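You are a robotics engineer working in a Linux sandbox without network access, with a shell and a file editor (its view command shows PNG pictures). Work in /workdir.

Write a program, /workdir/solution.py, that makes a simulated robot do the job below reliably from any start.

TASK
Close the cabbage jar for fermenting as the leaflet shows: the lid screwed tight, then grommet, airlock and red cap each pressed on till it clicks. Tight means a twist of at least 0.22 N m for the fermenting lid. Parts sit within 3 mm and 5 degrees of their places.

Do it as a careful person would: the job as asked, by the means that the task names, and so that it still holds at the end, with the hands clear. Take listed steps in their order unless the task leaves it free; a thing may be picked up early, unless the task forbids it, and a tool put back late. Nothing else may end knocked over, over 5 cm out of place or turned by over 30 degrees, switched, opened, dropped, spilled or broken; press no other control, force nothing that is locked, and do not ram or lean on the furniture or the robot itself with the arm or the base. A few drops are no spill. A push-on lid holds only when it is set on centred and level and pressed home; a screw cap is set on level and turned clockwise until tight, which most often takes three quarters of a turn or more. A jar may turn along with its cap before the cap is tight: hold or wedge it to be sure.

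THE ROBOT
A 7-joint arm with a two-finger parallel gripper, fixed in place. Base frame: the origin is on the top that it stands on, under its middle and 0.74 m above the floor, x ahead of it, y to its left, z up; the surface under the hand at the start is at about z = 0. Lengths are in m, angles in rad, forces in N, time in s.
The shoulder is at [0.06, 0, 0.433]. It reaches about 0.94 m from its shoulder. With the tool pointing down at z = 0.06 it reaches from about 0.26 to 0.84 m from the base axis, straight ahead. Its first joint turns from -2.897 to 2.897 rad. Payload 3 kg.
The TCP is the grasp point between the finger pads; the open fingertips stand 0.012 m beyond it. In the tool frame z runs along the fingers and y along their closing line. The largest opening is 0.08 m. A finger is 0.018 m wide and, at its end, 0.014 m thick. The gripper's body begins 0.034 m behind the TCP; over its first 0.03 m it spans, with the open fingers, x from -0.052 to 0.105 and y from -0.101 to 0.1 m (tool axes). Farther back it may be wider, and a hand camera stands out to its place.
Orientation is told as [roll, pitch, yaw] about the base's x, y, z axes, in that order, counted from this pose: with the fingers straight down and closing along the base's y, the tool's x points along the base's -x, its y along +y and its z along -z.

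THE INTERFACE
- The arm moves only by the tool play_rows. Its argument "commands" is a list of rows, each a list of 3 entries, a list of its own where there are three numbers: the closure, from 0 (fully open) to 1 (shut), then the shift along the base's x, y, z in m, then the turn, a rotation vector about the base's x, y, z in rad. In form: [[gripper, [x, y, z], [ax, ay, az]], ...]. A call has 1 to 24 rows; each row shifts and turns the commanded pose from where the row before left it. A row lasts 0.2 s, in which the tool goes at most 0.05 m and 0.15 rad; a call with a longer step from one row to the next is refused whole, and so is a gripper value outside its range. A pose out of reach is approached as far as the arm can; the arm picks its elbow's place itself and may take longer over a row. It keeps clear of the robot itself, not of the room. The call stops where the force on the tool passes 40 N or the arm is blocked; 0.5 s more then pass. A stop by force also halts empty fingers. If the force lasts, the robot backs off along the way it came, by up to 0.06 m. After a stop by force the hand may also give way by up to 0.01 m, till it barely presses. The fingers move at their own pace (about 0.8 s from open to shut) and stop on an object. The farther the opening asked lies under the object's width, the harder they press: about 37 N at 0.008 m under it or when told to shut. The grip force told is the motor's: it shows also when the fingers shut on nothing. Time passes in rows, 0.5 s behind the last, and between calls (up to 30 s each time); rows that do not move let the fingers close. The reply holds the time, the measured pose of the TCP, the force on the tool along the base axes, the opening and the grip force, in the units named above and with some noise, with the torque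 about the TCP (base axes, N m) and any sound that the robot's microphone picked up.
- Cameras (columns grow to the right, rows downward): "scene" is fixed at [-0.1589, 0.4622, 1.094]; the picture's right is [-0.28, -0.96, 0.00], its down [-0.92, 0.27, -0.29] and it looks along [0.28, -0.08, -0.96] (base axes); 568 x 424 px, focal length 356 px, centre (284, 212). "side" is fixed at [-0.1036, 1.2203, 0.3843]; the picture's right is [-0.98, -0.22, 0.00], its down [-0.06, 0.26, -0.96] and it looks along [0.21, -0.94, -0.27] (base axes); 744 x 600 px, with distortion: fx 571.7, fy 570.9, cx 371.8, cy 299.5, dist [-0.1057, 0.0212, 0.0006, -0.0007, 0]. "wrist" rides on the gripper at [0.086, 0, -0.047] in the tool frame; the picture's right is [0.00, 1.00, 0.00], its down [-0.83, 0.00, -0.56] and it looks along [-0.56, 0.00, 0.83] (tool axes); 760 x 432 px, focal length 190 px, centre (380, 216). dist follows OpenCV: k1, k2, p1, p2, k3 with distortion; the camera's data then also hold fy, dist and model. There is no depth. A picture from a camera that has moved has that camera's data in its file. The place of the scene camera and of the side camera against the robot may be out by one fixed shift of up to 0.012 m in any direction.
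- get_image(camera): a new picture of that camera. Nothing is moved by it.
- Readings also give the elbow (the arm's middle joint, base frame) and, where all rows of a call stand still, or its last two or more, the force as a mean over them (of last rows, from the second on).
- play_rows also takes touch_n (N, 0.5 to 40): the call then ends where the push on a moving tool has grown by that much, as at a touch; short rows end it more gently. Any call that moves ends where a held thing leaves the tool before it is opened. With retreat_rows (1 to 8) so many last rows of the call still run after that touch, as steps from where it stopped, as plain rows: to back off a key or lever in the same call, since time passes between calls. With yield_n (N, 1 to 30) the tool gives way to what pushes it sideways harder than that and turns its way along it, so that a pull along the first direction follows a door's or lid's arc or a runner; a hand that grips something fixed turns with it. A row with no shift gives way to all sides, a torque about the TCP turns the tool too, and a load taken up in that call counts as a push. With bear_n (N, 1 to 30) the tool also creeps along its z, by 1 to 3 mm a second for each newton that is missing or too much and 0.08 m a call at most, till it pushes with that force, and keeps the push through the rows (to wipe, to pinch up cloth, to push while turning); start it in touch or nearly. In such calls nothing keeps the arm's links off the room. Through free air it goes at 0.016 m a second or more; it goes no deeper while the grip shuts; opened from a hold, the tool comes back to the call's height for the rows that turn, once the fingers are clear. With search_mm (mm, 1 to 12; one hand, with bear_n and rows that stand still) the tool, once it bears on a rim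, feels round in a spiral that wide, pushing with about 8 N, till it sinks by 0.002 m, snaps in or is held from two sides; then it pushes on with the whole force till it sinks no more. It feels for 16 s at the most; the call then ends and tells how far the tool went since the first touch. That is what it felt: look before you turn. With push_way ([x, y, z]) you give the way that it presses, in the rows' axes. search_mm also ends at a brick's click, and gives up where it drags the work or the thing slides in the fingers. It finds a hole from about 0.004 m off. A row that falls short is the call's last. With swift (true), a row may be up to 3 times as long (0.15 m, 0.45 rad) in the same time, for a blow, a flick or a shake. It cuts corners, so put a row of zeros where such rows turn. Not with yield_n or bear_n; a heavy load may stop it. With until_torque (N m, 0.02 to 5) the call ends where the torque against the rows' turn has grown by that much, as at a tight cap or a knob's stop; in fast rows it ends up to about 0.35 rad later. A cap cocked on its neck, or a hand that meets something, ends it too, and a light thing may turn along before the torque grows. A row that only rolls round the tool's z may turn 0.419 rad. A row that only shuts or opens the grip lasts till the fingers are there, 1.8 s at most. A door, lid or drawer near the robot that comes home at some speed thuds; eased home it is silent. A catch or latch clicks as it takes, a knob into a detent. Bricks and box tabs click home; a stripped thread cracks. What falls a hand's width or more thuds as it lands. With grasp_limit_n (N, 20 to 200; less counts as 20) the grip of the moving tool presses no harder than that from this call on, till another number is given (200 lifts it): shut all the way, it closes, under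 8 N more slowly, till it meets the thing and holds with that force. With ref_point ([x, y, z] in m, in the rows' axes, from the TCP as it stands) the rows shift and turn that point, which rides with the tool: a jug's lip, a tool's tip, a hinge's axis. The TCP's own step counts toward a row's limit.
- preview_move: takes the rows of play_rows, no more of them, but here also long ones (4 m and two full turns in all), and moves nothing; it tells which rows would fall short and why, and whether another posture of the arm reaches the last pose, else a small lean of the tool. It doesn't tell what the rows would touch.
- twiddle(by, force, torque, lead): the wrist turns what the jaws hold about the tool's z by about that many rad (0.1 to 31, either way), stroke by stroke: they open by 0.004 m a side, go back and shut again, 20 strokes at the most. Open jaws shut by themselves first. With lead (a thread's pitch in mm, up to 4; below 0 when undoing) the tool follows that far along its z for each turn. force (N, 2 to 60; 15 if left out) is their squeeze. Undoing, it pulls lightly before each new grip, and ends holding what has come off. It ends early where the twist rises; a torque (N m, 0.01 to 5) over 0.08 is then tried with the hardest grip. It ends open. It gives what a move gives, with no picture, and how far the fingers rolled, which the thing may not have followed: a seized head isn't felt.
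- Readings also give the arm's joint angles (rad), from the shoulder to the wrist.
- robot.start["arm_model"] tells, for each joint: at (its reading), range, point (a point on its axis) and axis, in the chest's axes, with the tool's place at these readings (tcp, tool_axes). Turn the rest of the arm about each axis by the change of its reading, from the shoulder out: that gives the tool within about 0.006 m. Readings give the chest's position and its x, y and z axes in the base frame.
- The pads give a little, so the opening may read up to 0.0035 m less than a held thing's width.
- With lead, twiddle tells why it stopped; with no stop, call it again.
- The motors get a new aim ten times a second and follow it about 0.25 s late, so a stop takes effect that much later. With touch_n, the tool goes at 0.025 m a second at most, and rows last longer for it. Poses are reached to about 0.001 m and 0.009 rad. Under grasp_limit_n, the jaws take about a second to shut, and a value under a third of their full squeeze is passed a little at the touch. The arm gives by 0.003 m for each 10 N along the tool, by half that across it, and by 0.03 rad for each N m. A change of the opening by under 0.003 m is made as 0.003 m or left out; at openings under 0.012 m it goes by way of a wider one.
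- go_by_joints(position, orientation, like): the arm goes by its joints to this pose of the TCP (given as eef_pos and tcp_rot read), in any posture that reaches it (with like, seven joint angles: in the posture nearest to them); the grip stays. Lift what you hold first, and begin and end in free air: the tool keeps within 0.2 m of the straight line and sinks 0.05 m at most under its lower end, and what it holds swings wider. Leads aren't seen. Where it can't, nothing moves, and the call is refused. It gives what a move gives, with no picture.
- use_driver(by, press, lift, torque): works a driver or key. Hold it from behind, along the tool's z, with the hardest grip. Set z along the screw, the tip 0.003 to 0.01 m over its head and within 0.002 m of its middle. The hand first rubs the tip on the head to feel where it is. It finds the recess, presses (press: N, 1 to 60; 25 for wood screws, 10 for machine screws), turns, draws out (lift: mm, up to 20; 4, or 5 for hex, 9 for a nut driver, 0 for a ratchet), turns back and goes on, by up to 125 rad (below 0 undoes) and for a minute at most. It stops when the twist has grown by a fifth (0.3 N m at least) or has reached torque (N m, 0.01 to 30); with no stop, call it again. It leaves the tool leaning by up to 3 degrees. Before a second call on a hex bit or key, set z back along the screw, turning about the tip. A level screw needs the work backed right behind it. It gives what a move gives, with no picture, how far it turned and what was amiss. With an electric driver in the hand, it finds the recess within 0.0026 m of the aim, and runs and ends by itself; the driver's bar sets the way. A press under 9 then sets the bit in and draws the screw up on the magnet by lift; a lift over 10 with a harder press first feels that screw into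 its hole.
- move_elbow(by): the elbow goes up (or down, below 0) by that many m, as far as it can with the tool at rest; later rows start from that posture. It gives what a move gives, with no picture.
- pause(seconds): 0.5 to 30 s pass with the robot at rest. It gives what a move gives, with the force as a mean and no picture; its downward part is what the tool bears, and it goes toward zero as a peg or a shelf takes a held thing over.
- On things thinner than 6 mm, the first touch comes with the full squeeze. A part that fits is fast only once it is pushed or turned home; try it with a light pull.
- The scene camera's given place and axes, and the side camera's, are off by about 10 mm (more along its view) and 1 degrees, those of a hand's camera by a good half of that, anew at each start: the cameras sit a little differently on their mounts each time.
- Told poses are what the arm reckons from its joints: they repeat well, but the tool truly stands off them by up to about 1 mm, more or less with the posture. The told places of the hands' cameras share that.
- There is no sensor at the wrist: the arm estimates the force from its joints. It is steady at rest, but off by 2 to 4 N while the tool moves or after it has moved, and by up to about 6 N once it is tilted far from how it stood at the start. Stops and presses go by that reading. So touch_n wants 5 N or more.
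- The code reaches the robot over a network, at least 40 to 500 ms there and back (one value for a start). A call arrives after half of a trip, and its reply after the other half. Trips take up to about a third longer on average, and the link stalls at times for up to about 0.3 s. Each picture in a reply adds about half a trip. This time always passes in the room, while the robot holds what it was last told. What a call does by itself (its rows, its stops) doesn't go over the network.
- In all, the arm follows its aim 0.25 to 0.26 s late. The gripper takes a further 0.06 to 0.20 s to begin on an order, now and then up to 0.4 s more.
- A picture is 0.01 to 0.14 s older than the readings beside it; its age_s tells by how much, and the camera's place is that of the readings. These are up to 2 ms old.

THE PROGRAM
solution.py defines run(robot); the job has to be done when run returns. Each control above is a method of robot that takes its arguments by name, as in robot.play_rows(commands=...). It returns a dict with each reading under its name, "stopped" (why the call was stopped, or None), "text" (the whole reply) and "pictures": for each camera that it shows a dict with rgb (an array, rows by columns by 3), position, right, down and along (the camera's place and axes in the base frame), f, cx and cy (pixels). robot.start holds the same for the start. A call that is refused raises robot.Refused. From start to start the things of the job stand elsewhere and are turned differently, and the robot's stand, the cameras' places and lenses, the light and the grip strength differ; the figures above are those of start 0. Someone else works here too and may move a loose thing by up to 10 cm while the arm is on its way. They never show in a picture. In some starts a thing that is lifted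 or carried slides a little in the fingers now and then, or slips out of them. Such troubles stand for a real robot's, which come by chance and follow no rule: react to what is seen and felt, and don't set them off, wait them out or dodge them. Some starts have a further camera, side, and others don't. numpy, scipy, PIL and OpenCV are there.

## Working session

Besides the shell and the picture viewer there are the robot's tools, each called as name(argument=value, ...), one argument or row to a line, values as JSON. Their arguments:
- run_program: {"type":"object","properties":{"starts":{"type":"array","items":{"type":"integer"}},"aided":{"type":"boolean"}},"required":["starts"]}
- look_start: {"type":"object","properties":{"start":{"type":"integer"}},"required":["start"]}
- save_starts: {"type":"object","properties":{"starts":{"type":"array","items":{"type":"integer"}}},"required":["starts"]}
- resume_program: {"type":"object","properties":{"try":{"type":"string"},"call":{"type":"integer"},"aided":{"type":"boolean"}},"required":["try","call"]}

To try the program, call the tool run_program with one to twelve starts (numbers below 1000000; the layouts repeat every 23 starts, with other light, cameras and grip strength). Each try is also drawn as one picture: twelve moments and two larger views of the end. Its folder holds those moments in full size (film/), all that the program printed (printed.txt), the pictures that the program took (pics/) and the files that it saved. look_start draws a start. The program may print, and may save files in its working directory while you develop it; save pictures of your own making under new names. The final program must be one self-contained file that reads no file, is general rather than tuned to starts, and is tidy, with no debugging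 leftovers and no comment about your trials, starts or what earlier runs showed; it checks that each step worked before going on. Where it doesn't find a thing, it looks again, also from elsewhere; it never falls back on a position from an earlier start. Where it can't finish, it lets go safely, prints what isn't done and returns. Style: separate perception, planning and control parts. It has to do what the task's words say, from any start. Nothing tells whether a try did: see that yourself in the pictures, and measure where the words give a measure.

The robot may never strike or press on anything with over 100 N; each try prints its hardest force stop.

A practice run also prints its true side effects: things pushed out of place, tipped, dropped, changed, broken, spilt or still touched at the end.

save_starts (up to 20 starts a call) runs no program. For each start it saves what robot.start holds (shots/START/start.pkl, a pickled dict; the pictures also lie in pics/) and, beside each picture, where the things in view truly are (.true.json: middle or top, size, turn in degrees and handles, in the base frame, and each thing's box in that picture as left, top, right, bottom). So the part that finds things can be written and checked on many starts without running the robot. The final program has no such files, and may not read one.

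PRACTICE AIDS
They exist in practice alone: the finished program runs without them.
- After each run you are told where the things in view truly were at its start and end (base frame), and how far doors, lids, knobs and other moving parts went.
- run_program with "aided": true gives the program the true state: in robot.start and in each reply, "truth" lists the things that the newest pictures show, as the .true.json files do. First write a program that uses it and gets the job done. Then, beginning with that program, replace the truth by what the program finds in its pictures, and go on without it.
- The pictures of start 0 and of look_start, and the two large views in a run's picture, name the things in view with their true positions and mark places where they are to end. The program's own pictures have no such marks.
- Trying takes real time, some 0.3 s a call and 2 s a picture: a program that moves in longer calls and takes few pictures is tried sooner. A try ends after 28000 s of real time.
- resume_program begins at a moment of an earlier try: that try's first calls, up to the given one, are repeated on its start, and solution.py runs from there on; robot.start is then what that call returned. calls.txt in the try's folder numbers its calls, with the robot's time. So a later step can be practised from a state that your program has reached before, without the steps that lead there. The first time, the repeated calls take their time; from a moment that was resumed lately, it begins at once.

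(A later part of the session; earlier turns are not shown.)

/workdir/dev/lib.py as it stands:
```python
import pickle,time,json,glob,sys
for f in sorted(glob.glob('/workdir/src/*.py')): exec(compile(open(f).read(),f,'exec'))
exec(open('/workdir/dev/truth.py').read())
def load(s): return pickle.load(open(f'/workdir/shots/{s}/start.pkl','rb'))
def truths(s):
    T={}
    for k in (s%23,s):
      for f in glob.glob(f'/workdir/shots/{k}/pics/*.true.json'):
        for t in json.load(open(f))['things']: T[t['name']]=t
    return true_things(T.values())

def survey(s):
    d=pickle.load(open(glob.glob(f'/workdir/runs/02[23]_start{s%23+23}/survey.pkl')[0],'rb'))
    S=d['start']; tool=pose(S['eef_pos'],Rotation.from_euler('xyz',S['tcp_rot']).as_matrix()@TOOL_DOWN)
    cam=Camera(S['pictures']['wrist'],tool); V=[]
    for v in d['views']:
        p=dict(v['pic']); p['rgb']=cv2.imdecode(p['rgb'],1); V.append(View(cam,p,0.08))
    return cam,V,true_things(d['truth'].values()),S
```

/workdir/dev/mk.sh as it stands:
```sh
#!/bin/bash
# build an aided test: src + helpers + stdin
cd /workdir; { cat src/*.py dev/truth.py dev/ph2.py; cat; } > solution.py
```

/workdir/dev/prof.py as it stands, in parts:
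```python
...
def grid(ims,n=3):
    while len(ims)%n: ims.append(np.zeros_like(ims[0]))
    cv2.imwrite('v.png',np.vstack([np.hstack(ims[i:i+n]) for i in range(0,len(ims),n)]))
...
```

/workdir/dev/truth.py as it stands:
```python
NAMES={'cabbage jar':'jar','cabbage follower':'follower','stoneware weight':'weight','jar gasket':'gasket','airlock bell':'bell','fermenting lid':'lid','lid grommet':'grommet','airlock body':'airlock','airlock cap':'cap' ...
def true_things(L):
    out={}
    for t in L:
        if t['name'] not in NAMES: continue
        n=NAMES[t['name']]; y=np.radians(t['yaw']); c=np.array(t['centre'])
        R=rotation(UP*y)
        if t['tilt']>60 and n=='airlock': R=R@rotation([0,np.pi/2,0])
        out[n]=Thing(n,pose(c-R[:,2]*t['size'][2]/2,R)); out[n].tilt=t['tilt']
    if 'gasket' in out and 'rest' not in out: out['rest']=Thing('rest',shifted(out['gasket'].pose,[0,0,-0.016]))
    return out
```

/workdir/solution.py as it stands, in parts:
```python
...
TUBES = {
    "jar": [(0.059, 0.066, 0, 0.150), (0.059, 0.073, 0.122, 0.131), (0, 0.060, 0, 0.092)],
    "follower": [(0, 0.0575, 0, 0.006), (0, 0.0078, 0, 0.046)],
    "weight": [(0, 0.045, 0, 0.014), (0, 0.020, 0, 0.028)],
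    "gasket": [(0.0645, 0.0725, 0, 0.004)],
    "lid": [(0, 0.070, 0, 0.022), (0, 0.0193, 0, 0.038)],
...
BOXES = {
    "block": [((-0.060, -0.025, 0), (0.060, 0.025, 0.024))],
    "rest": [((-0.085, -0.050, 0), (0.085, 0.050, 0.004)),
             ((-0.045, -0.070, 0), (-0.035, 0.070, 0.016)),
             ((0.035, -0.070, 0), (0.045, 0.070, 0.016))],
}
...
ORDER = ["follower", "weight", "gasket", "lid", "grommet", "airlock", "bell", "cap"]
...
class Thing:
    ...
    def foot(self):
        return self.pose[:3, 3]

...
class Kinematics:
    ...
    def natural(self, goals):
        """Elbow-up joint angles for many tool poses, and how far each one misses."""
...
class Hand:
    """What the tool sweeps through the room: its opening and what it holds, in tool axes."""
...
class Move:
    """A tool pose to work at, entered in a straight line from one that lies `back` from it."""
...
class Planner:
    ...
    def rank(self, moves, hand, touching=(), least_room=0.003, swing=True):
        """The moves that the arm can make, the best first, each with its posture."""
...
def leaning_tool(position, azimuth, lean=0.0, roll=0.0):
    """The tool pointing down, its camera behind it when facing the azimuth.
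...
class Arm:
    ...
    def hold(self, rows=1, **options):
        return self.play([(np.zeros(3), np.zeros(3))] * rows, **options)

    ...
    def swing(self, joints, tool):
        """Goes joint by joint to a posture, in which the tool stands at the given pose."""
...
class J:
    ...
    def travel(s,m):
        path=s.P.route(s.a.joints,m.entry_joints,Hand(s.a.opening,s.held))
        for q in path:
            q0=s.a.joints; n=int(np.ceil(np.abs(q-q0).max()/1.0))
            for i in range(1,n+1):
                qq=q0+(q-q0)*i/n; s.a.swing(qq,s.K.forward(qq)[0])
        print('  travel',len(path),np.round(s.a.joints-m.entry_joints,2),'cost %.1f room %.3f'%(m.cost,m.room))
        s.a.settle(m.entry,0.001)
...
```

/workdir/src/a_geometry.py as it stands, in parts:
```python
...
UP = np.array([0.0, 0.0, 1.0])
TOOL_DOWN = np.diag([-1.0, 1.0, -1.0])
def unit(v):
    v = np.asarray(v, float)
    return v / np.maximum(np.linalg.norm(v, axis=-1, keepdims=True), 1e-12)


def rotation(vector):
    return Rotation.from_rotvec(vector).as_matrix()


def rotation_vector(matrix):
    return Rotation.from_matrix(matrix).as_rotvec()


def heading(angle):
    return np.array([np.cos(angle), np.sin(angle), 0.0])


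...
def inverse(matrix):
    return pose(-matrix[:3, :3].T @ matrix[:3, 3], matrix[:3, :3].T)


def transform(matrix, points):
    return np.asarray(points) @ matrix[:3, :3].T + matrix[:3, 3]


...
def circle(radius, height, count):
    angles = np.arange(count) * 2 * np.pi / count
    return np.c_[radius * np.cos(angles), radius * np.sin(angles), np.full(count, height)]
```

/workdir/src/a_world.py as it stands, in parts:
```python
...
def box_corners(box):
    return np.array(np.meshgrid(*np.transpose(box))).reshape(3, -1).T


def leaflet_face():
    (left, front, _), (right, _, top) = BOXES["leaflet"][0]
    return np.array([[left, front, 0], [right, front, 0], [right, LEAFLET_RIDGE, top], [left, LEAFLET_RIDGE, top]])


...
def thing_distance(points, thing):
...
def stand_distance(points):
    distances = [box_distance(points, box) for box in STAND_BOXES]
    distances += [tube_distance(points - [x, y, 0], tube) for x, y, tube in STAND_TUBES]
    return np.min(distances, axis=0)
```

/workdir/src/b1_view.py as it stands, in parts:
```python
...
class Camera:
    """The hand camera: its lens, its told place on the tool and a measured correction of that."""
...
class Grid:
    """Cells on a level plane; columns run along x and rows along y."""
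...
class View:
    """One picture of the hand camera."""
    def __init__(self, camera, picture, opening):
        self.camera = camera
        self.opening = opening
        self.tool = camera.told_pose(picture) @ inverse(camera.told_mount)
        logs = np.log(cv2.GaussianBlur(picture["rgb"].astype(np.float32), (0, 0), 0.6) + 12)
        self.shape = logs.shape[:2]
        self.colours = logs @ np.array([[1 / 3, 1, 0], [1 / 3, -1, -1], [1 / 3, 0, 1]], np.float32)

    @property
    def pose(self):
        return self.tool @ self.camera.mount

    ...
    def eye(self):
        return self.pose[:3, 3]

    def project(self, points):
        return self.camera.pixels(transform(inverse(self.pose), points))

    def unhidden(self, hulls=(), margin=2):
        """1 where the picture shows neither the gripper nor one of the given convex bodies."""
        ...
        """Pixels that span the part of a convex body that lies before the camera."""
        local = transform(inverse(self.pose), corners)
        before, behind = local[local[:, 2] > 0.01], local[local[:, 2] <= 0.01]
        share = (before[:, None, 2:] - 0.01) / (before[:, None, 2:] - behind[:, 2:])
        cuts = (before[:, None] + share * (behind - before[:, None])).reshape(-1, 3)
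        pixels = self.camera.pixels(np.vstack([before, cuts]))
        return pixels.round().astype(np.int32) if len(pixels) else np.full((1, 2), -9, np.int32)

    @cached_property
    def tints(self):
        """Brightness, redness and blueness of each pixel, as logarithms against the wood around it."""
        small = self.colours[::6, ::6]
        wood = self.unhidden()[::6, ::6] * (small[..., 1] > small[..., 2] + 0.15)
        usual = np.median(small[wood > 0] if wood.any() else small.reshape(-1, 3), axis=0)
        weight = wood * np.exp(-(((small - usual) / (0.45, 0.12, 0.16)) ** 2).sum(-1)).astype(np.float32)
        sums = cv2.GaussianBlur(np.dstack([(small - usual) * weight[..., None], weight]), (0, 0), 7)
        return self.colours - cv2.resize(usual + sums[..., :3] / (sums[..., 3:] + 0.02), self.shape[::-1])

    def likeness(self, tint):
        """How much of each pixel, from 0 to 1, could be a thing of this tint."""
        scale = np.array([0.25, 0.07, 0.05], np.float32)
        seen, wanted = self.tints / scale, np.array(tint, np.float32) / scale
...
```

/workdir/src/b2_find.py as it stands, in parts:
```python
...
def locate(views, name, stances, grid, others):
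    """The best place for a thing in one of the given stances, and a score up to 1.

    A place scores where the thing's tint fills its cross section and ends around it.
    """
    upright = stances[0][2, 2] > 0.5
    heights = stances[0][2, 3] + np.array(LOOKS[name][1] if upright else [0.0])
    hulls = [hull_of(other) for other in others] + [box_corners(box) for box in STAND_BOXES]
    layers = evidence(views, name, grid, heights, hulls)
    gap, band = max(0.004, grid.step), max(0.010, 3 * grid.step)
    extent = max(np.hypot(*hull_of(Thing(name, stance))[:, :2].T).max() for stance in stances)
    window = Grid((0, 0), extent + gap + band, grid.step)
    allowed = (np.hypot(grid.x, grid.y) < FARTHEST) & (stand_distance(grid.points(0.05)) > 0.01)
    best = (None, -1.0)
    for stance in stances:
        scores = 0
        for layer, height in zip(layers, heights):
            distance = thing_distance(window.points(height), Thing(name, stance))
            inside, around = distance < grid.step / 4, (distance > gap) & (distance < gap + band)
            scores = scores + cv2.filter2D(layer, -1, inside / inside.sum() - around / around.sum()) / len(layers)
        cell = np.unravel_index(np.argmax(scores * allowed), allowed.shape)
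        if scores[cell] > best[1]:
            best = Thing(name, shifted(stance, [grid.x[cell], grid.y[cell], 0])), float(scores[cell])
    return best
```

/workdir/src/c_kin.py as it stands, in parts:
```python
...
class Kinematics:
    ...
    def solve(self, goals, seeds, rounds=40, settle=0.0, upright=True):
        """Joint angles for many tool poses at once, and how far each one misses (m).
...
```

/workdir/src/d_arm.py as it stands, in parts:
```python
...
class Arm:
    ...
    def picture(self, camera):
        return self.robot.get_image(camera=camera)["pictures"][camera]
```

```bash
cd /workdir; python3 - <<'E'
s=open('src/b1_view.py').read()
s=s.replace('''        logs = np.log(cv2.GaussianBlur(picture["rgb"].astype(np.float32), (0, 0), 0.6) + 12)
        self.shape = logs.shape[:2]
        self.colours = logs @ np.array([[1 / 3, 1, 0], [1 / 3, -1, -1], [1 / 3, 0, 1]], np.float32)
''','''        self.rgb = cv2.GaussianBlur(picture["rgb"].astype(np.float32), (0, 0), 0.6)
        self.shape = self.rgb.shape[:2]
''').replace('''        small = self.colours[::6, ::6]
''','''        colours = np.log(self.rgb + 12) @ np.array([[1 / 3, 1, 0], [1 / 3, -1, -1], [1 / 3, 0, 1]], np.float32)
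        small = colours[::6, ::6]
''').replace("return self.colours - cv2","return colours - cv2").replace('''    @cached_property
    def tints''','''    @cached_property
    def beside_gripper(self):
        return self.unhidden()

    @cached_property
    def tints''').replace("wood = self.unhidden()[::6, ::6]","wood = self.beside_gripper[::6, ::6]")
open('src/b1_view.py','w').write(s)
E
cat > src/b3_fit.py <<'E'
def sample(image, pixels):
    return cv2.remap(image, pixels.astype(np.float32), None, cv2.INTER_CUBIC if image.ndim == 3 else cv2.INTER_NEAREST)


def edges_of(name, eye, spacing):
    """Points on a thing's edges and outline as seen from an eye, with their directions, in its own axes."""
    points, directions, segments = [], [], []
    for inner, outer, bottom, top in TUBES.get(name, ()):
        for radius in filter(None, (inner, outer)):
            for height in (bottom, top):
                points.append(circle(radius, height, int(np.clip(2 * np.pi * radius / spacing, 10, 60))))
                directions.append(unit(np.cross(UP, points[-1])))
        for side in (-1, 1):
            angle = np.arctan2(eye[1], eye[0]) + side * np.arccos(min(outer / np.hypot(*eye[:2]), 1))
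            segments.append([outer * heading(angle) + UP * height for height in (bottom, top)])
    if name == "leaflet":
        segments = list(zip(leaflet_face(), np.roll(leaflet_face(), 1, axis=0)))
    for box in BOXES.get(name, ()) if name != "leaflet" else ():
        corners = box_corners(box)
        segments += [(a, b) for i, a in enumerate(corners) for b in corners[:i] if np.count_nonzero(a - b) == 1]
    for a, b in segments:
        count = int(min(np.linalg.norm(b - a) / spacing, 16))
        points.append(a + np.outer((np.arange(count) + 0.5) / max(count, 1), b - a))
        directions.append(np.tile(unit(b - a), (count, 1)))
    return np.vstack(points), np.vstack(directions)


def in_sight(points, eye, things):
    """Which points no thing hides from the eye."""
    rays = points[:, None] + unit(eye - points)[:, None] * np.geomspace(0.0015, 0.3, 26)[:, None]
    rays = np.where(np.linalg.norm(rays - points[:, None], axis=-1, keepdims=True)
                    < np.linalg.norm(eye - points, axis=-1)[:, None, None], rays, eye)
    distances = [stand_distance(rays)] + [thing_distance(rays, replace(thing, doubt=0)) for thing in things]
    return np.min(distances, axis=(0, 2)) > -0.0002


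@dataclass
class Match:
    """Edge points of a thing, in its own axes, and the lines on which one picture shows them."""
    view: View
    points: np.ndarray
    normals: np.ndarray
    offsets: np.ndarray
    weights: np.ndarray

    def misses(self, thing_pose):
        return (self.view.project(transform(thing_pose, self.points)) * self.normals).sum(1) - self.offsets


def match_edges(view, thing, others, reach):
    """Looks across each visible edge of a thing for the nearest strong change of colour."""
    pixel_size = np.linalg.norm(view.eye - thing.middle) / view.camera.lens[0, 0]
    points, directions = edges_of(thing.name, transform(inverse(thing.pose), view.eye), 2.5 * pixel_size)
    placed = transform(thing.pose, points)
    pixels = view.project(placed)
    along = unit(view.project(transform(thing.pose, points + 1e-4 * directions)) - pixels)
    keep = (sample(view.beside_gripper, pixels[None])[0] > 0) & ((placed - view.eye) @ view.pose[:3, 2] > 0.02)
    keep[keep] = in_sight(placed[keep], view.eye, [thing, *others])
    if keep.sum() < 8:
        return None
    points, pixels, along = points[keep], pixels[keep], along[keep]
    normals = along[:, ::-1] * (1, -1)
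    spread = float(np.clip(reach / pixel_size, 0.9, 9))
    steps = 0.5 * np.arange(-int(5 * spread) - 3, int(5 * spread) + 4)
    line = pixels[:, None] + steps[:, None] * normals[:, None]
    colours = np.mean([sample(view.rgb, line + aside * along[:, None]) for aside in (-1, 0, 1)], axis=0)
    change = np.gradient(colours, axis=1) / (colours.mean((1, 2), keepdims=True) + 30)
    change = np.linalg.norm(change - 0.5 * change.mean(2, keepdims=True), axis=2)
    before, middle, after = change[:, :-2], change[:, 1:-1], change[:, 2:]
    appeal = (middle >= np.maximum(before, after)) * middle * np.exp(-(steps[1:-1] / spread) ** 2 / 2)
    best = np.arange(len(points)), appeal.argmax(1)
    found = steps[1:-1][best[1]] + 0.25 * (before - after)[best] / np.minimum((before - 2 * middle + after)[best], -1e-6)
    weights = (appeal[best] > 0) * middle[best] ** 2 / (middle[best] ** 2 + 0.03 ** 2)
    return Match(view, points, normals, (pixels * normals).sum(1) + np.where(weights > 0, found, 0), weights)


def nudged(thing, nudge):
    """A thing shifted and turned about its middle; a nudge is a shift and a rotation vector."""
    motion = pose(thing.middle + nudge[:3], rotation(nudge[3:])) @ pose(-thing.middle)
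    return replace(thing, pose=motion @ thing.pose)


def fit(views, things, freedom, others=(), reach=0.006, camera_freedom=NO_FREEDOM):
    """Moves things, and the camera on its mount, until their edges lie on those in the pictures.

    A freedom has one row for each way of moving: a nudge of the size that may be expected.
    Returns the things and, for each, the share of its edges that the pictures confirm.
    """
    camera, first_correction = views[0].camera, views[0].camera.correction
    split = len(things) * len(freedom)

    def apply(amounts):
        nudge = amounts[split:] @ camera_freedom
        camera.correction = first_correction @ pose(nudge[:3], rotation(nudge[3:]))
        return [nudged(thing, row @ freedom) for thing, row in zip(things, amounts[:split].reshape(len(things), -1))]

    def misses(amounts):
        return np.concatenate([match.misses(moved[i].pose) for moved in [apply(amounts)] for i, match in matches])

    amounts = np.zeros(split + len(camera_freedom))
    for spread in np.geomspace(reach, 0.0004, 7):
        moved = apply(amounts)
        matches = [(i, match_edges(view, thing, [*others, *moved[:i], *moved[i + 1:]], spread))
                   for i, thing in enumerate(moved) for view in views]
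        matches = [(i, match) for i, match in matches if match]
        if not matches:
            return moved, np.zeros(len(things))
        trust = np.concatenate([match.weights * min(1, 25 / len(match.weights)) for _, match in matches])
        slopes = np.array([misses(amounts + step) for step in 0.01 * np.eye(len(amounts))])
        miss = misses(amounts)
        slopes, step = (slopes - miss) / 0.01, 0 * amounts
        for _ in range(6):
            left = miss + step @ slopes
            scale = max(0.4, np.median(np.abs(left)))
            weighted = slopes * trust / (scale ** 2 + left ** 2 / 2) / (1 + (left / scale / 3) ** 2)
            step = -np.linalg.solve(weighted @ slopes.T + np.eye(len(amounts)), weighted @ miss + amounts)
        amounts = amounts + step
    moved = apply(amounts)
    confirmed = [[np.zeros(1)] for _ in things]
    for i, match in matches:
        confirmed[i].append(match.weights * (np.abs(match.misses(moved[i].pose)) < 1))
    return moved, np.array([np.concatenate(shares).mean() for shares in confirmed])


E
python3 - <<'E'
s=open('/workdir/src/b3_fit.py').read()
s='''NO_FREEDOM = np.zeros((0, 6))
SLIDING = np.diag([0.01, 0.01, 0, 0, 0, 0])[:2]
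SLIDING_AND_TURNING = np.diag([0.01, 0.01, 0, 0, 0, 0.15])[[0, 1, 5]]
MOUNT_FREEDOM = np.diag([0.006] * 3 + [0.012] * 3)


'''+s
open('/workdir/src/b3_fit.py','w').write(s)
s=open('/workdir/src/b2_find.py').read()
s=s.replace('''        cell = np.unravel_index(np.argmax(scores * allowed), allowed.shape)
''','''        facing = name != "leaflet" or grid.points(0) @ stance[:3, 1] > 0.3
        cell = np.unravel_index(np.argmax(scores * allowed * facing), allowed.shape)
''')
open('/workdir/src/b2_find.py','w').write(s)
E
cat >> dev/lib.py <<'E'
def overlay(view,things,half=None,scale=4,centre=None):
    c=view.project(centre if centre is not None else things[0].middle); half=half or 40
    M=np.array([[scale,0,-scale*(c[0]-half)],[0,scale,-scale*(c[1]-half)]])
    im=np.clip(cv2.warpAffine(view.rgb,M,(2*half*scale,)*2,flags=cv2.INTER_CUBIC),0,255).astype(np.uint8)[:,:,::-1].copy()
    for t in things:
        m=match_edges(view,t,[o for o in things if o is not t],0.0004)
        if m is None: continue
        for p,r,w in zip(view.project(transform(t.pose,m.points)),m.misses(t.pose),m.weights):
            cv2.circle(im,tuple((M@[*p,1]*8).round().astype(int)),9,(0,255,255) if abs(r)<1 and w>.3 else (255,0,255),-1,cv2.LINE_AA,3)
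    return im
def tile(ims,cols,out='/workdir/dev/v.png'):
    H=max(i.shape[0] for i in ims); W=max(i.shape[1] for i in ims)
    ims=[cv2.copyMakeBorder(i,0,H-i.shape[0],0,W-i.shape[1],cv2.BORDER_CONSTANT) for i in ims]
    while len(ims)%cols: ims.append(np.zeros_like(ims[0]))
    cv2.imwrite(out,np.vstack([np.hstack(ims[i:i+cols]) for i in range(0,len(ims),cols)]))
E
cat > dev/t3.py <<'E'
from lib import *
for s in map(int,sys.argv[1:]):
    cam,V,W,S=survey(s); t0=time.time(); F={}
    for n in ('jar','lid','follower','cap','bell'):
        F[n],_=locate(V,n,[pose()],Grid(W[n].foot,0.1,0.004),[])
    N=['lid','follower','cap','bell']
    T,q=fit(V,[F[n] for n in N],SLIDING,[W['jar']],0.012,MOUNT_FREEDOM)
    c1=cam.correction.copy()
    T,q=fit(V,T,SLIDING,[W['jar']],0.003,MOUNT_FREEDOM)
    c=cam.correction
    print(s,(c[:3,3]*1000).round(1),np.degrees(rotation_vector(c[:3,:3])).round(2),'d2',((c-c1)[:3,3]*1000).round(1),q.round(2),[((t.foot-W[t.name].foot)[:2]*1000).round(1).tolist() for t in T],'%.0fs'%(time.time()-t0),flush=True)
    pickle.dump(c,open(f'/workdir/dev/cal/{s}.pkl','wb'))
E
mkdir -p dev/cal; cd dev; export OMP_NUM_THREADS=1; (python3 t3.py $(seq 0 11) > o1.txt &  python3 t3.py $(seq 12 22) > o2.txt; wait); cat o1.txt o2.txt
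```

```text
0 [ 5.8  0.1 11.5] [-0.35 -0.09  0.27] d2 [ 0. -0. -0.] [0.77 0.8  0.89 0.87] [[0.1, -0.7], [-0.8, 0.0], [-0.3, -0.9], [-0.0, -0.8]] 3s
1 [-3.5  4.6 -0.3] [ 0.75 -0.3   0.15] d2 [0.  0.1 0. ] [0.77 0.76 0.9  0.87] [[0.1, -0.8], [0.7, -1.0], [1.0, -0.7], [1.0, -0.3]] 3s
2 [ 2.4 -1.2  0.2] [-0.05 -0.4  -0.16] d2 [ 0.  0. -0.] [0.77 0.75 0.88 0.88] [[0.7, -0.5], [-0.2, -0.4], [-0.3, 0.0], [0.6, -0.6]] 3s
3 [0.1 2.3 5.8] [-0.64 -0.08  0.13] d2 [-0.  0.  0.] [0.69 0.77 0.91 0.87] [[0.4, 0.0], [-0.3, -0.5], [0.1, -0.4], [0.6, 0.3]] 3s
4 [-4.4  0.2  1.7] [ 0.27  0.03 -0.71] d2 [-0. -0. -0.] [0.77 0.75 0.91 0.81] [[0.4, -0.9], [0.3, -1.2], [0.2, -1.2], [0.7, -2.0]] 3s
5 [ 4.3 -1.8  3.7] [-0.63  0.   -0.02] d2 [-0.  0.  0.] [0.6  0.76 0.81 0.86] [[0.9, -0.1], [0.4, 0.5], [0.6, -0.4], [0.9, 0.1]] 3s
6 [ 4.4  6.5 -3. ] [ 0.75  0.05 -0.07] d2 [ 0.   0.1 -0. ] [0.75 0.79 0.92 0.89] [[2.2, 0.1], [1.5, 0.3], [1.6, -0.4], [1.2, 0.2]] 2s
7 [ 1.5  6.  -1.7] [-0.12 -0.3   0.73] d2 [-0.  0.  0.] [0.7  0.73 0.88 0.87] [[-0.5, -0.0], [-0.2, -0.1], [0.5, -1.0], [-0.1, -0.9]] 3s
8 [-0.3  1.8 -2.4] [-0.11  0.27  0.24] d2 [ 0.  0. -0.] [0.73 0.69 0.88 0.84] [[1.1, 0.8], [0.9, 0.5], [0.7, -0.7], [1.5, -0.1]] 2s
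9 [-0.8 -1.8 -9.5] [-0.03  0.52 -0.1 ] d2 [ 0. -0. -0.] [0.74 0.79 0.89 0.9 ] [[-0.1, -0.2], [0.0, -0.9], [-0.4, 0.0], [0.1, -0.6]] 2s
10 [7.8 4.3 0.9] [-0.38  0.27 -0.25] d2 [ 0.  0. -0.] [0.8  0.82 0.9  0.91] [[-0.4, -0.6], [-1.2, 0.5], [-0.3, 0.1], [-0.4, 0.0]] 3s
11 [-3.   1.4 -1.5] [ 0.33 -0.77  0.15] d2 [-0.  0. -0.] [0.73 0.72 0.87 0.93] [[1.4, 0.1], [0.3, 1.3], [1.2, 1.1], [0.9, 0.8]] 3s
12 [5.9 3.7 1.5] [ 0.44 -0.4   0.34] d2 [0. 0. 0.] [0.75 0.77 0.9  0.87] [[0.5, -0.4], [0.1, 0.2], [-0.2, -0.4], [0.7, -0.3]] 3s
13 [-0.2 -3.5 11.3] [ 0.74  0.24 -0.12] d2 [0. 0. 0.] [0.75 0.74 0.91 0.86] [[1.2, -0.1], [1.6, -0.1], [1.1, -0.4], [1.1, -0.2]] 3s
14 [-4.3  1.6 -7.4] [ 0.2   0.24 -0.22] d2 [-0. -0. -0.] [0.63 0.74 0.84 0.85] [[-0.2, -0.6], [0.3, 0.6], [-0.2, -0.1], [0.4, 0.2]] 3s
15 [ 0.  -3.4 -9.9] [-0.   -0.23 -0.45] d2 [ 0.  -0.1 -0. ] [0.66 0.73 0.86 0.87] [[-0.0, 1.0], [-0.2, 0.6], [-0.1, 0.7], [0.4, 0.2]] 3s
16 [0.2 0.2 5.9] [-0.2   0.34 -0.  ] d2 [ 0.  0. -0.] [0.76 0.74 0.87 0.9 ] [[-0.8, -0.8], [-1.0, -1.3], [-1.0, -1.6], [-1.0, -1.1]] 3s
17 [-2.5 -0.4 -4.9] [0.37 0.35 0.38] d2 [-0.   0.1  0. ] [0.73 0.75 0.87 0.83] [[-0.1, 0.3], [-0.4, 1.5], [0.0, -0.6], [0.2, 0.9]] 2s
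18 [-1.1 -1.9 -6.2] [-0.56 -0.25 -0.15] d2 [-0. -0. -0.] [0.79 0.78 0.88 0.82] [[-1.0, -0.8], [-0.6, 0.1], [-2.0, -0.8], [-2.2, -0.2]] 2s
19 [  0.7  -0.  -11.7] [-0.62 -0.6  -0.17] d2 [ 0.1 -0.1 -0. ] [0.72 0.77 0.86 0.89] [[-1.0, 0.1], [-0.5, -0.8], [-0.9, -0.9], [-0.5, -0.5]] 2s
20 [-2.4  0.9 -2.6] [0.72 0.   0.23] d2 [0. 0. 0.] [0.61 0.72 0.82 0.85] [[-0.5, -0.0], [0.6, -0.3], [-0.6, 0.1], [-1.1, -0.2]] 2s
21 [0.3 2.5 2.5] [ 0.47 -0.71  0.15] d2 [0.  0.1 0. ] [0.76 0.82 0.88 0.88] [[-0.4, 1.1], [0.2, 1.2], [-0.4, 0.3], [0.4, 1.0]] 3s
22 [-1.2 -0.7 -0.6] [ 0.25 -0.12 -0.31] d2 [ 0. -0. -0.] [0.69 0.78 0.85 0.86] [[1.2, 0.4], [0.5, 1.2], [0.1, 0.5], [0.4, 0.7]] 2s
```

```bash
cd /workdir; python3 - <<'E'
s=open('dev/truth.py').read()
s=s.replace("    return out","    if 'leaflet' in out: out['wall']=Thing('wall',out['leaflet'].pose)\n    return out")
s=s.replace("    if 'gasket' in out and 'rest' not in out:","    if 'gasket' in out and 'rest' not in out and out['gasket'].foot[2]<0.02:")
open('dev/truth.py','w').write(s)
E
dev/mk.sh <<'E'
def run(robot):
    j=J(robot); a=j.a; views=[]
    def shot(tag):
        a.hold(2); o=robot.get_image(camera='wrist'); j.W.update(true_things(o['truth']))
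        for t in o['truth']: j.raw[NAMES.get(t['name'],t['name'])]=t
        p=dict(o['pictures']['wrist']); ok,png=cv2.imencode('.png',p['rgb']); p['rgb']=png
        views.append(dict(pic=p,tag=tag,truth=o['truth']))
    def go(tool):
        q,miss=j.K.natural(tool); a.swing(q[0],tool); shot('far')
    for b in np.radians([-40,0,40]): go(leaning_tool(heading(b)*0.42+UP*0.42,b,np.radians(-22)))
    for yaw,lean,r in [(-100,-20,.5),(-50,0,.5),(0,-30,.55),(50,0,.5),(100,-20,.5),(0,10,.42)]:
        go(leaning_tool(heading(0)*r+UP*0.34,np.radians(yaw),np.radians(lean)))
    for n in ['jar']+ORDER+['block']:
        t=j.W[n]; b=np.arctan2(t.foot[1],t.foot[0]); top=j.raw[n]['foot_top_z'][1]
        for az,lean,up in [(-90,0,.03),(-30,-25,.04),(30,15,.03),(90,-10,.07)]:
            c=j.W[n].middle*(1,1,0)+UP*(top+up)+heading(b+np.radians(az))*0.02
            r=j.P.rank([Move(leaning_tool(c,b+np.radians(az),np.radians(lean)),UP*0.001)],Hand(0.08),least_room=0.012,swing=False)
            if r:
                try: j.travel(r[0]); shot(n)
                except Exception as e: print(n,e)
    pickle.dump(dict(views=views,truth=j.raw,start={k:(v if k!='pictures' else {c:{x:y for x,y in p.items() if x!='rgb'} for c,p in v.items()}) for k,v in robot.start.items()}),open('survey.pkl','wb'))
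    print('\n'*5,[v['tag'] for v in views])
E
sed -i "s/print('  travel'/0 and print('  travel'/" solution.py
```

```text
(no output)
```

run_program(
  starts=[59,66],
  aided=true,
)

```text
start 59: the program ran to its end; ended at 244 s after 165 calls; force stops 0; side effects: none; picture: runs/024_start59/film.png
truly, at the start (base frame, m): cabbage jar middle [0.509, -0.013, 0.075], turned 128.0 degrees; cabbage follower middle [0.369, 0.239, 0.023], turned -166.0 degrees; stoneware weight middle [0.585, 0.309, 0.014], turned -52.0 degrees; jar gasket middle [0.736, 0.075, 0.018], turned -111.0 degrees; airlock bell middle [0.378, -0.046, 0.018], turned -130.0 degrees; fermenting lid middle [0.375, -0.219, 0.019], turned -135.0 degrees; lid grommet middle [0.217, -0.312, 0.009], turned -16.0 degrees; airlock body middle [0.241, -0.048, 0.018], turned 49.0 degrees; airlock cap middle [0.23, -0.228, 0.006], turned -44.0 degrees; sauerkraut leaflet middle [0.487, -0.396, 0.133], turned -129.0 degrees; airlock block middle [0.247, -0.12, 0.012], turned -135.0 degrees
truly, at the end (base frame, m): cabbage jar middle [0.509, -0.013, 0.075], turned 128.0 degrees; cabbage follower middle [0.369, 0.239, 0.023], turned -166.0 degrees; stoneware weight middle [0.585, 0.309, 0.014], turned -52.0 degrees; jar gasket middle [0.736, 0.075, 0.018], turned -111.0 degrees; airlock bell middle [0.378, -0.046, 0.018], turned -130.0 degrees; fermenting lid middle [0.375, -0.219, 0.019], turned -135.0 degrees; lid grommet middle [0.217, -0.312, 0.009], turned -16.0 degrees; airlock body middle [0.241, -0.048, 0.018], turned 49.0 degrees; airlock cap middle [0.23, -0.228, 0.006], turned -44.0 degrees; airlock block middle [0.247, -0.12, 0.012], turned -135.0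 degrees; sauerkraut leaflet middle [0.487, -0.396, 0.133], turned -129.0 degrees
airlock the arm refused a posture (it found no way there; nothing moved)





 ['far', 'far', 'far', 'far', 'far', 'far', 'far', 'far', 'far', 'jar', 'jar', 'jar', 'jar', 'follower', 'follower', 'follower', 'follower', 'weight', 'weight', 'weight', 'weight', 'gasket', 'gasket', 'gasket', 'gasket', 'lid', 'lid', 'lid', 'lid', 'grommet', 'grommet', 'grommet', 'grommet', 'airlock', 'cap', 'cap', 'cap', 'block']

start 66: the program ran to its end; ended at 226 s after 181 calls; force stops 0; side effects: none; picture: runs/024_start66/film.png
truly, at the start (base frame, m): cabbage jar middle [0.384, 0.086, 0.075], turned -84.0 degrees; cabbage follower middle [0.231, 0.268, 0.023], turned -147.0 degrees; stoneware weight middle [0.238, 0.513, 0.014], turned -165.0 degrees; jar gasket middle [0.444, 0.363, 0.018], turned -51.0 degrees; airlock bell middle [0.249, -0.266, 0.018], turned -43.0 degrees; fermenting lid middle [0.402, -0.11, 0.019], turned -124.0 degrees; lid grommet middle [0.36, -0.256, 0.009], turned -103.0 degrees; airlock body middle [0.244, 0.103, 0.018], turned -162.0 degrees; airlock cap middle [0.395, -0.325, 0.006], turned 140.0 degrees; sauerkraut leaflet middle [0.621, -0.236, 0.133], turned -88.0 degrees; airlock block middle [0.26, -0.11, 0.012], turned -90.0 degrees
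truly, at the end (base frame, m): cabbage jar middle [0.384, 0.086, 0.075], turned -84.0 degrees; cabbage follower middle [0.231, 0.268, 0.023], turned -147.0 degrees; stoneware weight middle [0.238, 0.513, 0.014], turned -165.0 degrees; jar gasket middle [0.444, 0.363, 0.018], turned -51.0 degrees; airlock bell middle [0.249, -0.266, 0.018], turned -43.0 degrees; fermenting lid middle [0.402, -0.11, 0.019], turned -124.0 degrees; lid grommet middle [0.36, -0.256, 0.009], turned -103.0 degrees; airlock body middle [0.244, 0.103, 0.018], turned -162.0 degrees; airlock cap middle [0.395, -0.325, 0.006], turned 140.0 degrees; airlock block middle [0.26, -0.11, 0.012], turned -90.0 degrees; sauerkraut leaflet middle [0.621, -0.236, 0.133], turned -88.0 degrees





 ['far', 'far', 'far', 'far', 'far', 'far', 'far', 'far', 'far', 'jar', 'jar', 'jar', 'jar', 'follower', 'follower', 'follower', 'weight', 'weight', 'weight', 'weight', 'gasket', 'gasket', 'gasket', 'gasket', 'lid', 'lid', 'lid', 'lid', 'grommet', 'grommet', 'grommet', 'grommet', 'bell', 'bell', 'bell', 'bell', 'cap', 'cap', 'cap', 'cap', 'block']
```

```bash
cd /workdir/dev; cat >> lib.py <<'E'
def closeups(s):
    d=pickle.load(open(f'/workdir/runs/024_start{s}/survey.pkl','rb'))
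    S=d['start']; tool=pose(S['eef_pos'],Rotation.from_euler('xyz',S['tcp_rot']).as_matrix()@TOOL_DOWN)
    cam=Camera(S['pictures']['wrist'],tool); V={}
    for v in d['views']:
        p=dict(v['pic']); p['rgb']=cv2.imdecode(p['rgb'],1); V.setdefault(v['tag'],[]).append(View(cam,p,0.08))
    W=true_things(d['truth'].values()); N=['lid','follower','cap','bell']
    fit(V['far'],[W[n] for n in N],SLIDING,[W['jar']],0.012,MOUNT_FREEDOM)
    fit(V['far']+V['lid']+V['follower']+V['cap'],[W[n] for n in N],SLIDING,[W['jar']],0.003,MOUNT_FREEDOM)
    return cam,V,W
E
cat > t4.py <<'E'
from lib import *
cam,V,W=closeups(59); ims=[]
for n,k,half in [('jar',0,120),('jar',1,120),('follower',1,120),('weight',1,80),('lid',1,120),('grommet',2,30),('airlock',0,60),('cap',1,40),('gasket',1,160)]:
    T,q=fit(V[n],[W[n]],SLIDING_AND_TURNING if n=='airlock' else SLIDING,[],0.003); print(n,q,((T[0].foot-W[n].foot)*1000).round(1))
    ims.append(overlay(V[n][k],T+([W['rest']] if n=='gasket' else []),half,480//(2*half) if half<100 else 240/half) if half<100 else None)
    if half>=100: ims[-1]=cv2.resize(overlay(V[n][k],T+([W['rest']] if n=='gasket' else []),half,2),(480,480),interpolation=cv2.INTER_AREA)
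tile(ims,3)
E
python3 t4.py
```

```text
jar [0.4916658] [-0.2  0.2  0. ]
jar [0.4916658] [-0.2  0.2  0. ]
follower [0.64808336] [-0.8  0.3  0. ]
weight [0.52612038] [-1.2  0.1  0. ]
lid [0.43339051] [-1.1 -0.3  0. ]
grommet [0.66546686] [-0.8  0.1  0. ]
airlock [0.66477034] [-0.  -0.7  0. ]
cap [0.77607874] [-0.8 -0.5  0. ]
gasket [0.46046157] [0.1 0.4 0. ]
```

View /workdir/dev/v.png

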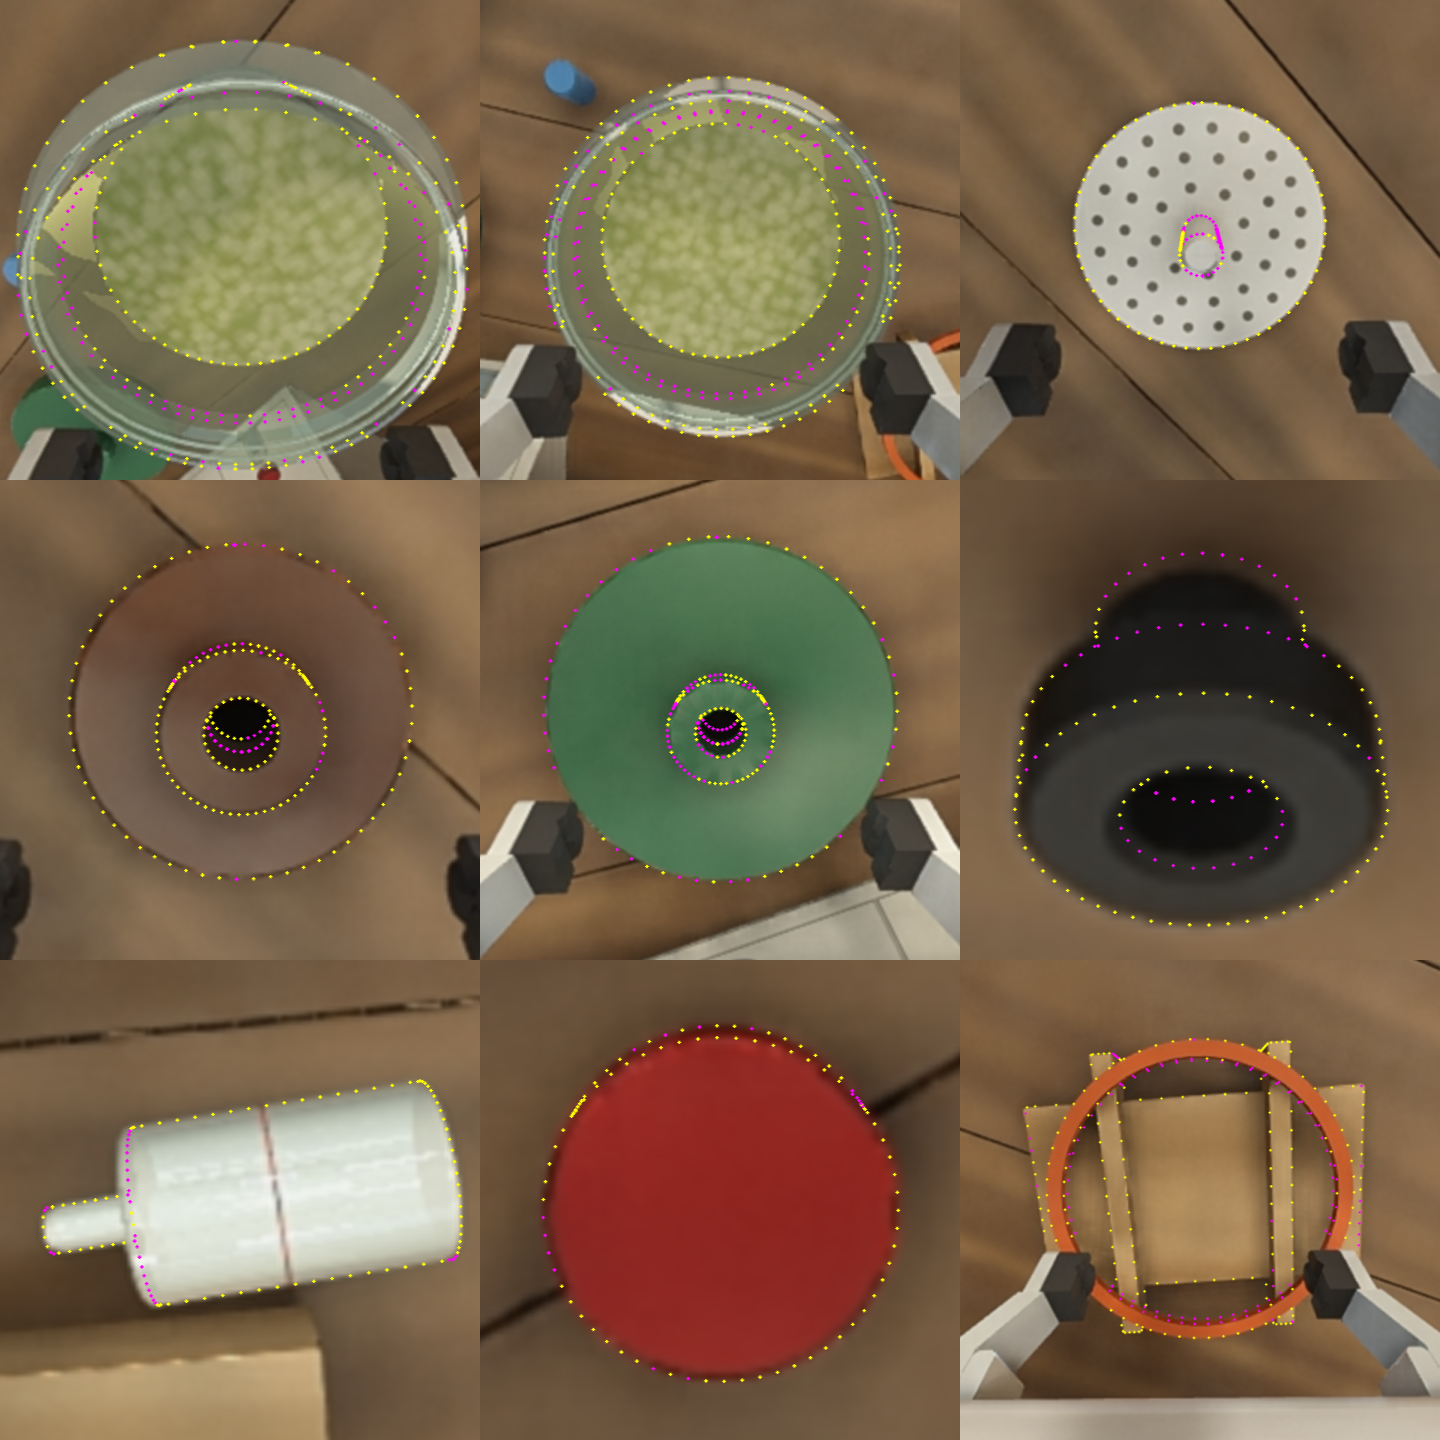

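```bash
cd /workdir/dev; cat > t5.py <<'E'
from lib import *
D=[closeups(59),closeups(66)]
TUBES['airlock']=[(0,0.0047,0,0.0185),(0,0.018,0.0185,0.078)]
def score(n,TS):
    sc=[]
    for (cam,V,W),T in zip(D,TS):
        for v in V.get(n,[]):
            m=match_edges(v,T,[],0.0004)
            if m: sc.append((m.weights*np.exp(-(m.misses(T.pose)/0.5)**2/2)).mean())
    return np.mean(sc)
for n in sys.argv[1:]:
  for rnd in range(2):
    TS=[fit(V[n],[W[n]],SLIDING_AND_TURNING if n=='airlock' else SLIDING,[],0.002)[0][0] if n in V else None for cam,V,W in D]
    vals=sorted({(j<2,x) for t in TUBES[n] for j,x in enumerate(t) if x or j==2})
    for rad,x in vals:
        base=list(TUBES[n]); res=[]
        for d in np.arange(-0.002,0.00201,0.00025):
            TUBES[n]=[tuple(round(y+d,5) if y==x and (j<2)==rad and (y or j==2) else y for j,y in enumerate(t)) for t in base]; res.append((score(n,TS),d,TUBES[n]))
        TUBES[n]=max(res,key=lambda r:r[0]-5*abs(r[1]))[2]
  print(n,round(score(n,TS),2),[tuple(map(float,t)) for t in TUBES[n]],flush=True)
E
export OMP_NUM_THREADS=1; (python3 t5.py jar follower weight gasket > o1.txt &  python3 t5.py lid grommet airlock bell cap > o2.txt; wait); cat o1.txt o2.txt
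```

```text
jar 0.32 [(0.06, 0.0625, 0.0, 0.15025), (0.06, 0.072, 0.126, 0.131), (0.0, 0.06, 0.0, 0.092)]
follower 0.52 [(0.0, 0.0575, 0.0, 0.006), (0.0, 0.00795, 0.006, 0.045)]
weight 0.37 [(0.0088, 0.045, 0.00225, 0.01275), (0.0088, 0.019, 0.01275, 0.0285)]
gasket 0.62 [(0.065, 0.072, 0.00125, 0.00475)]
lid 0.36 [(0.00825, 0.06975, 0.0, 0.02075), (0.00825, 0.01925, 0.02075, 0.037)]
grommet 0.57 [(0.005, 0.0078, 0.002, 0.011), (0.005, 0.0125, 0.011, 0.01775)]
airlock 0.74 [(0.0, 0.0047, 0.00025, 0.01825), (0.0, 0.01775, 0.01825, 0.078)]
bell 0.63 [(0.0, 0.01025, 0.0005, 0.03475)]
cap 0.64 [(0.0, 0.021, 0.001, 0.01175)]
```

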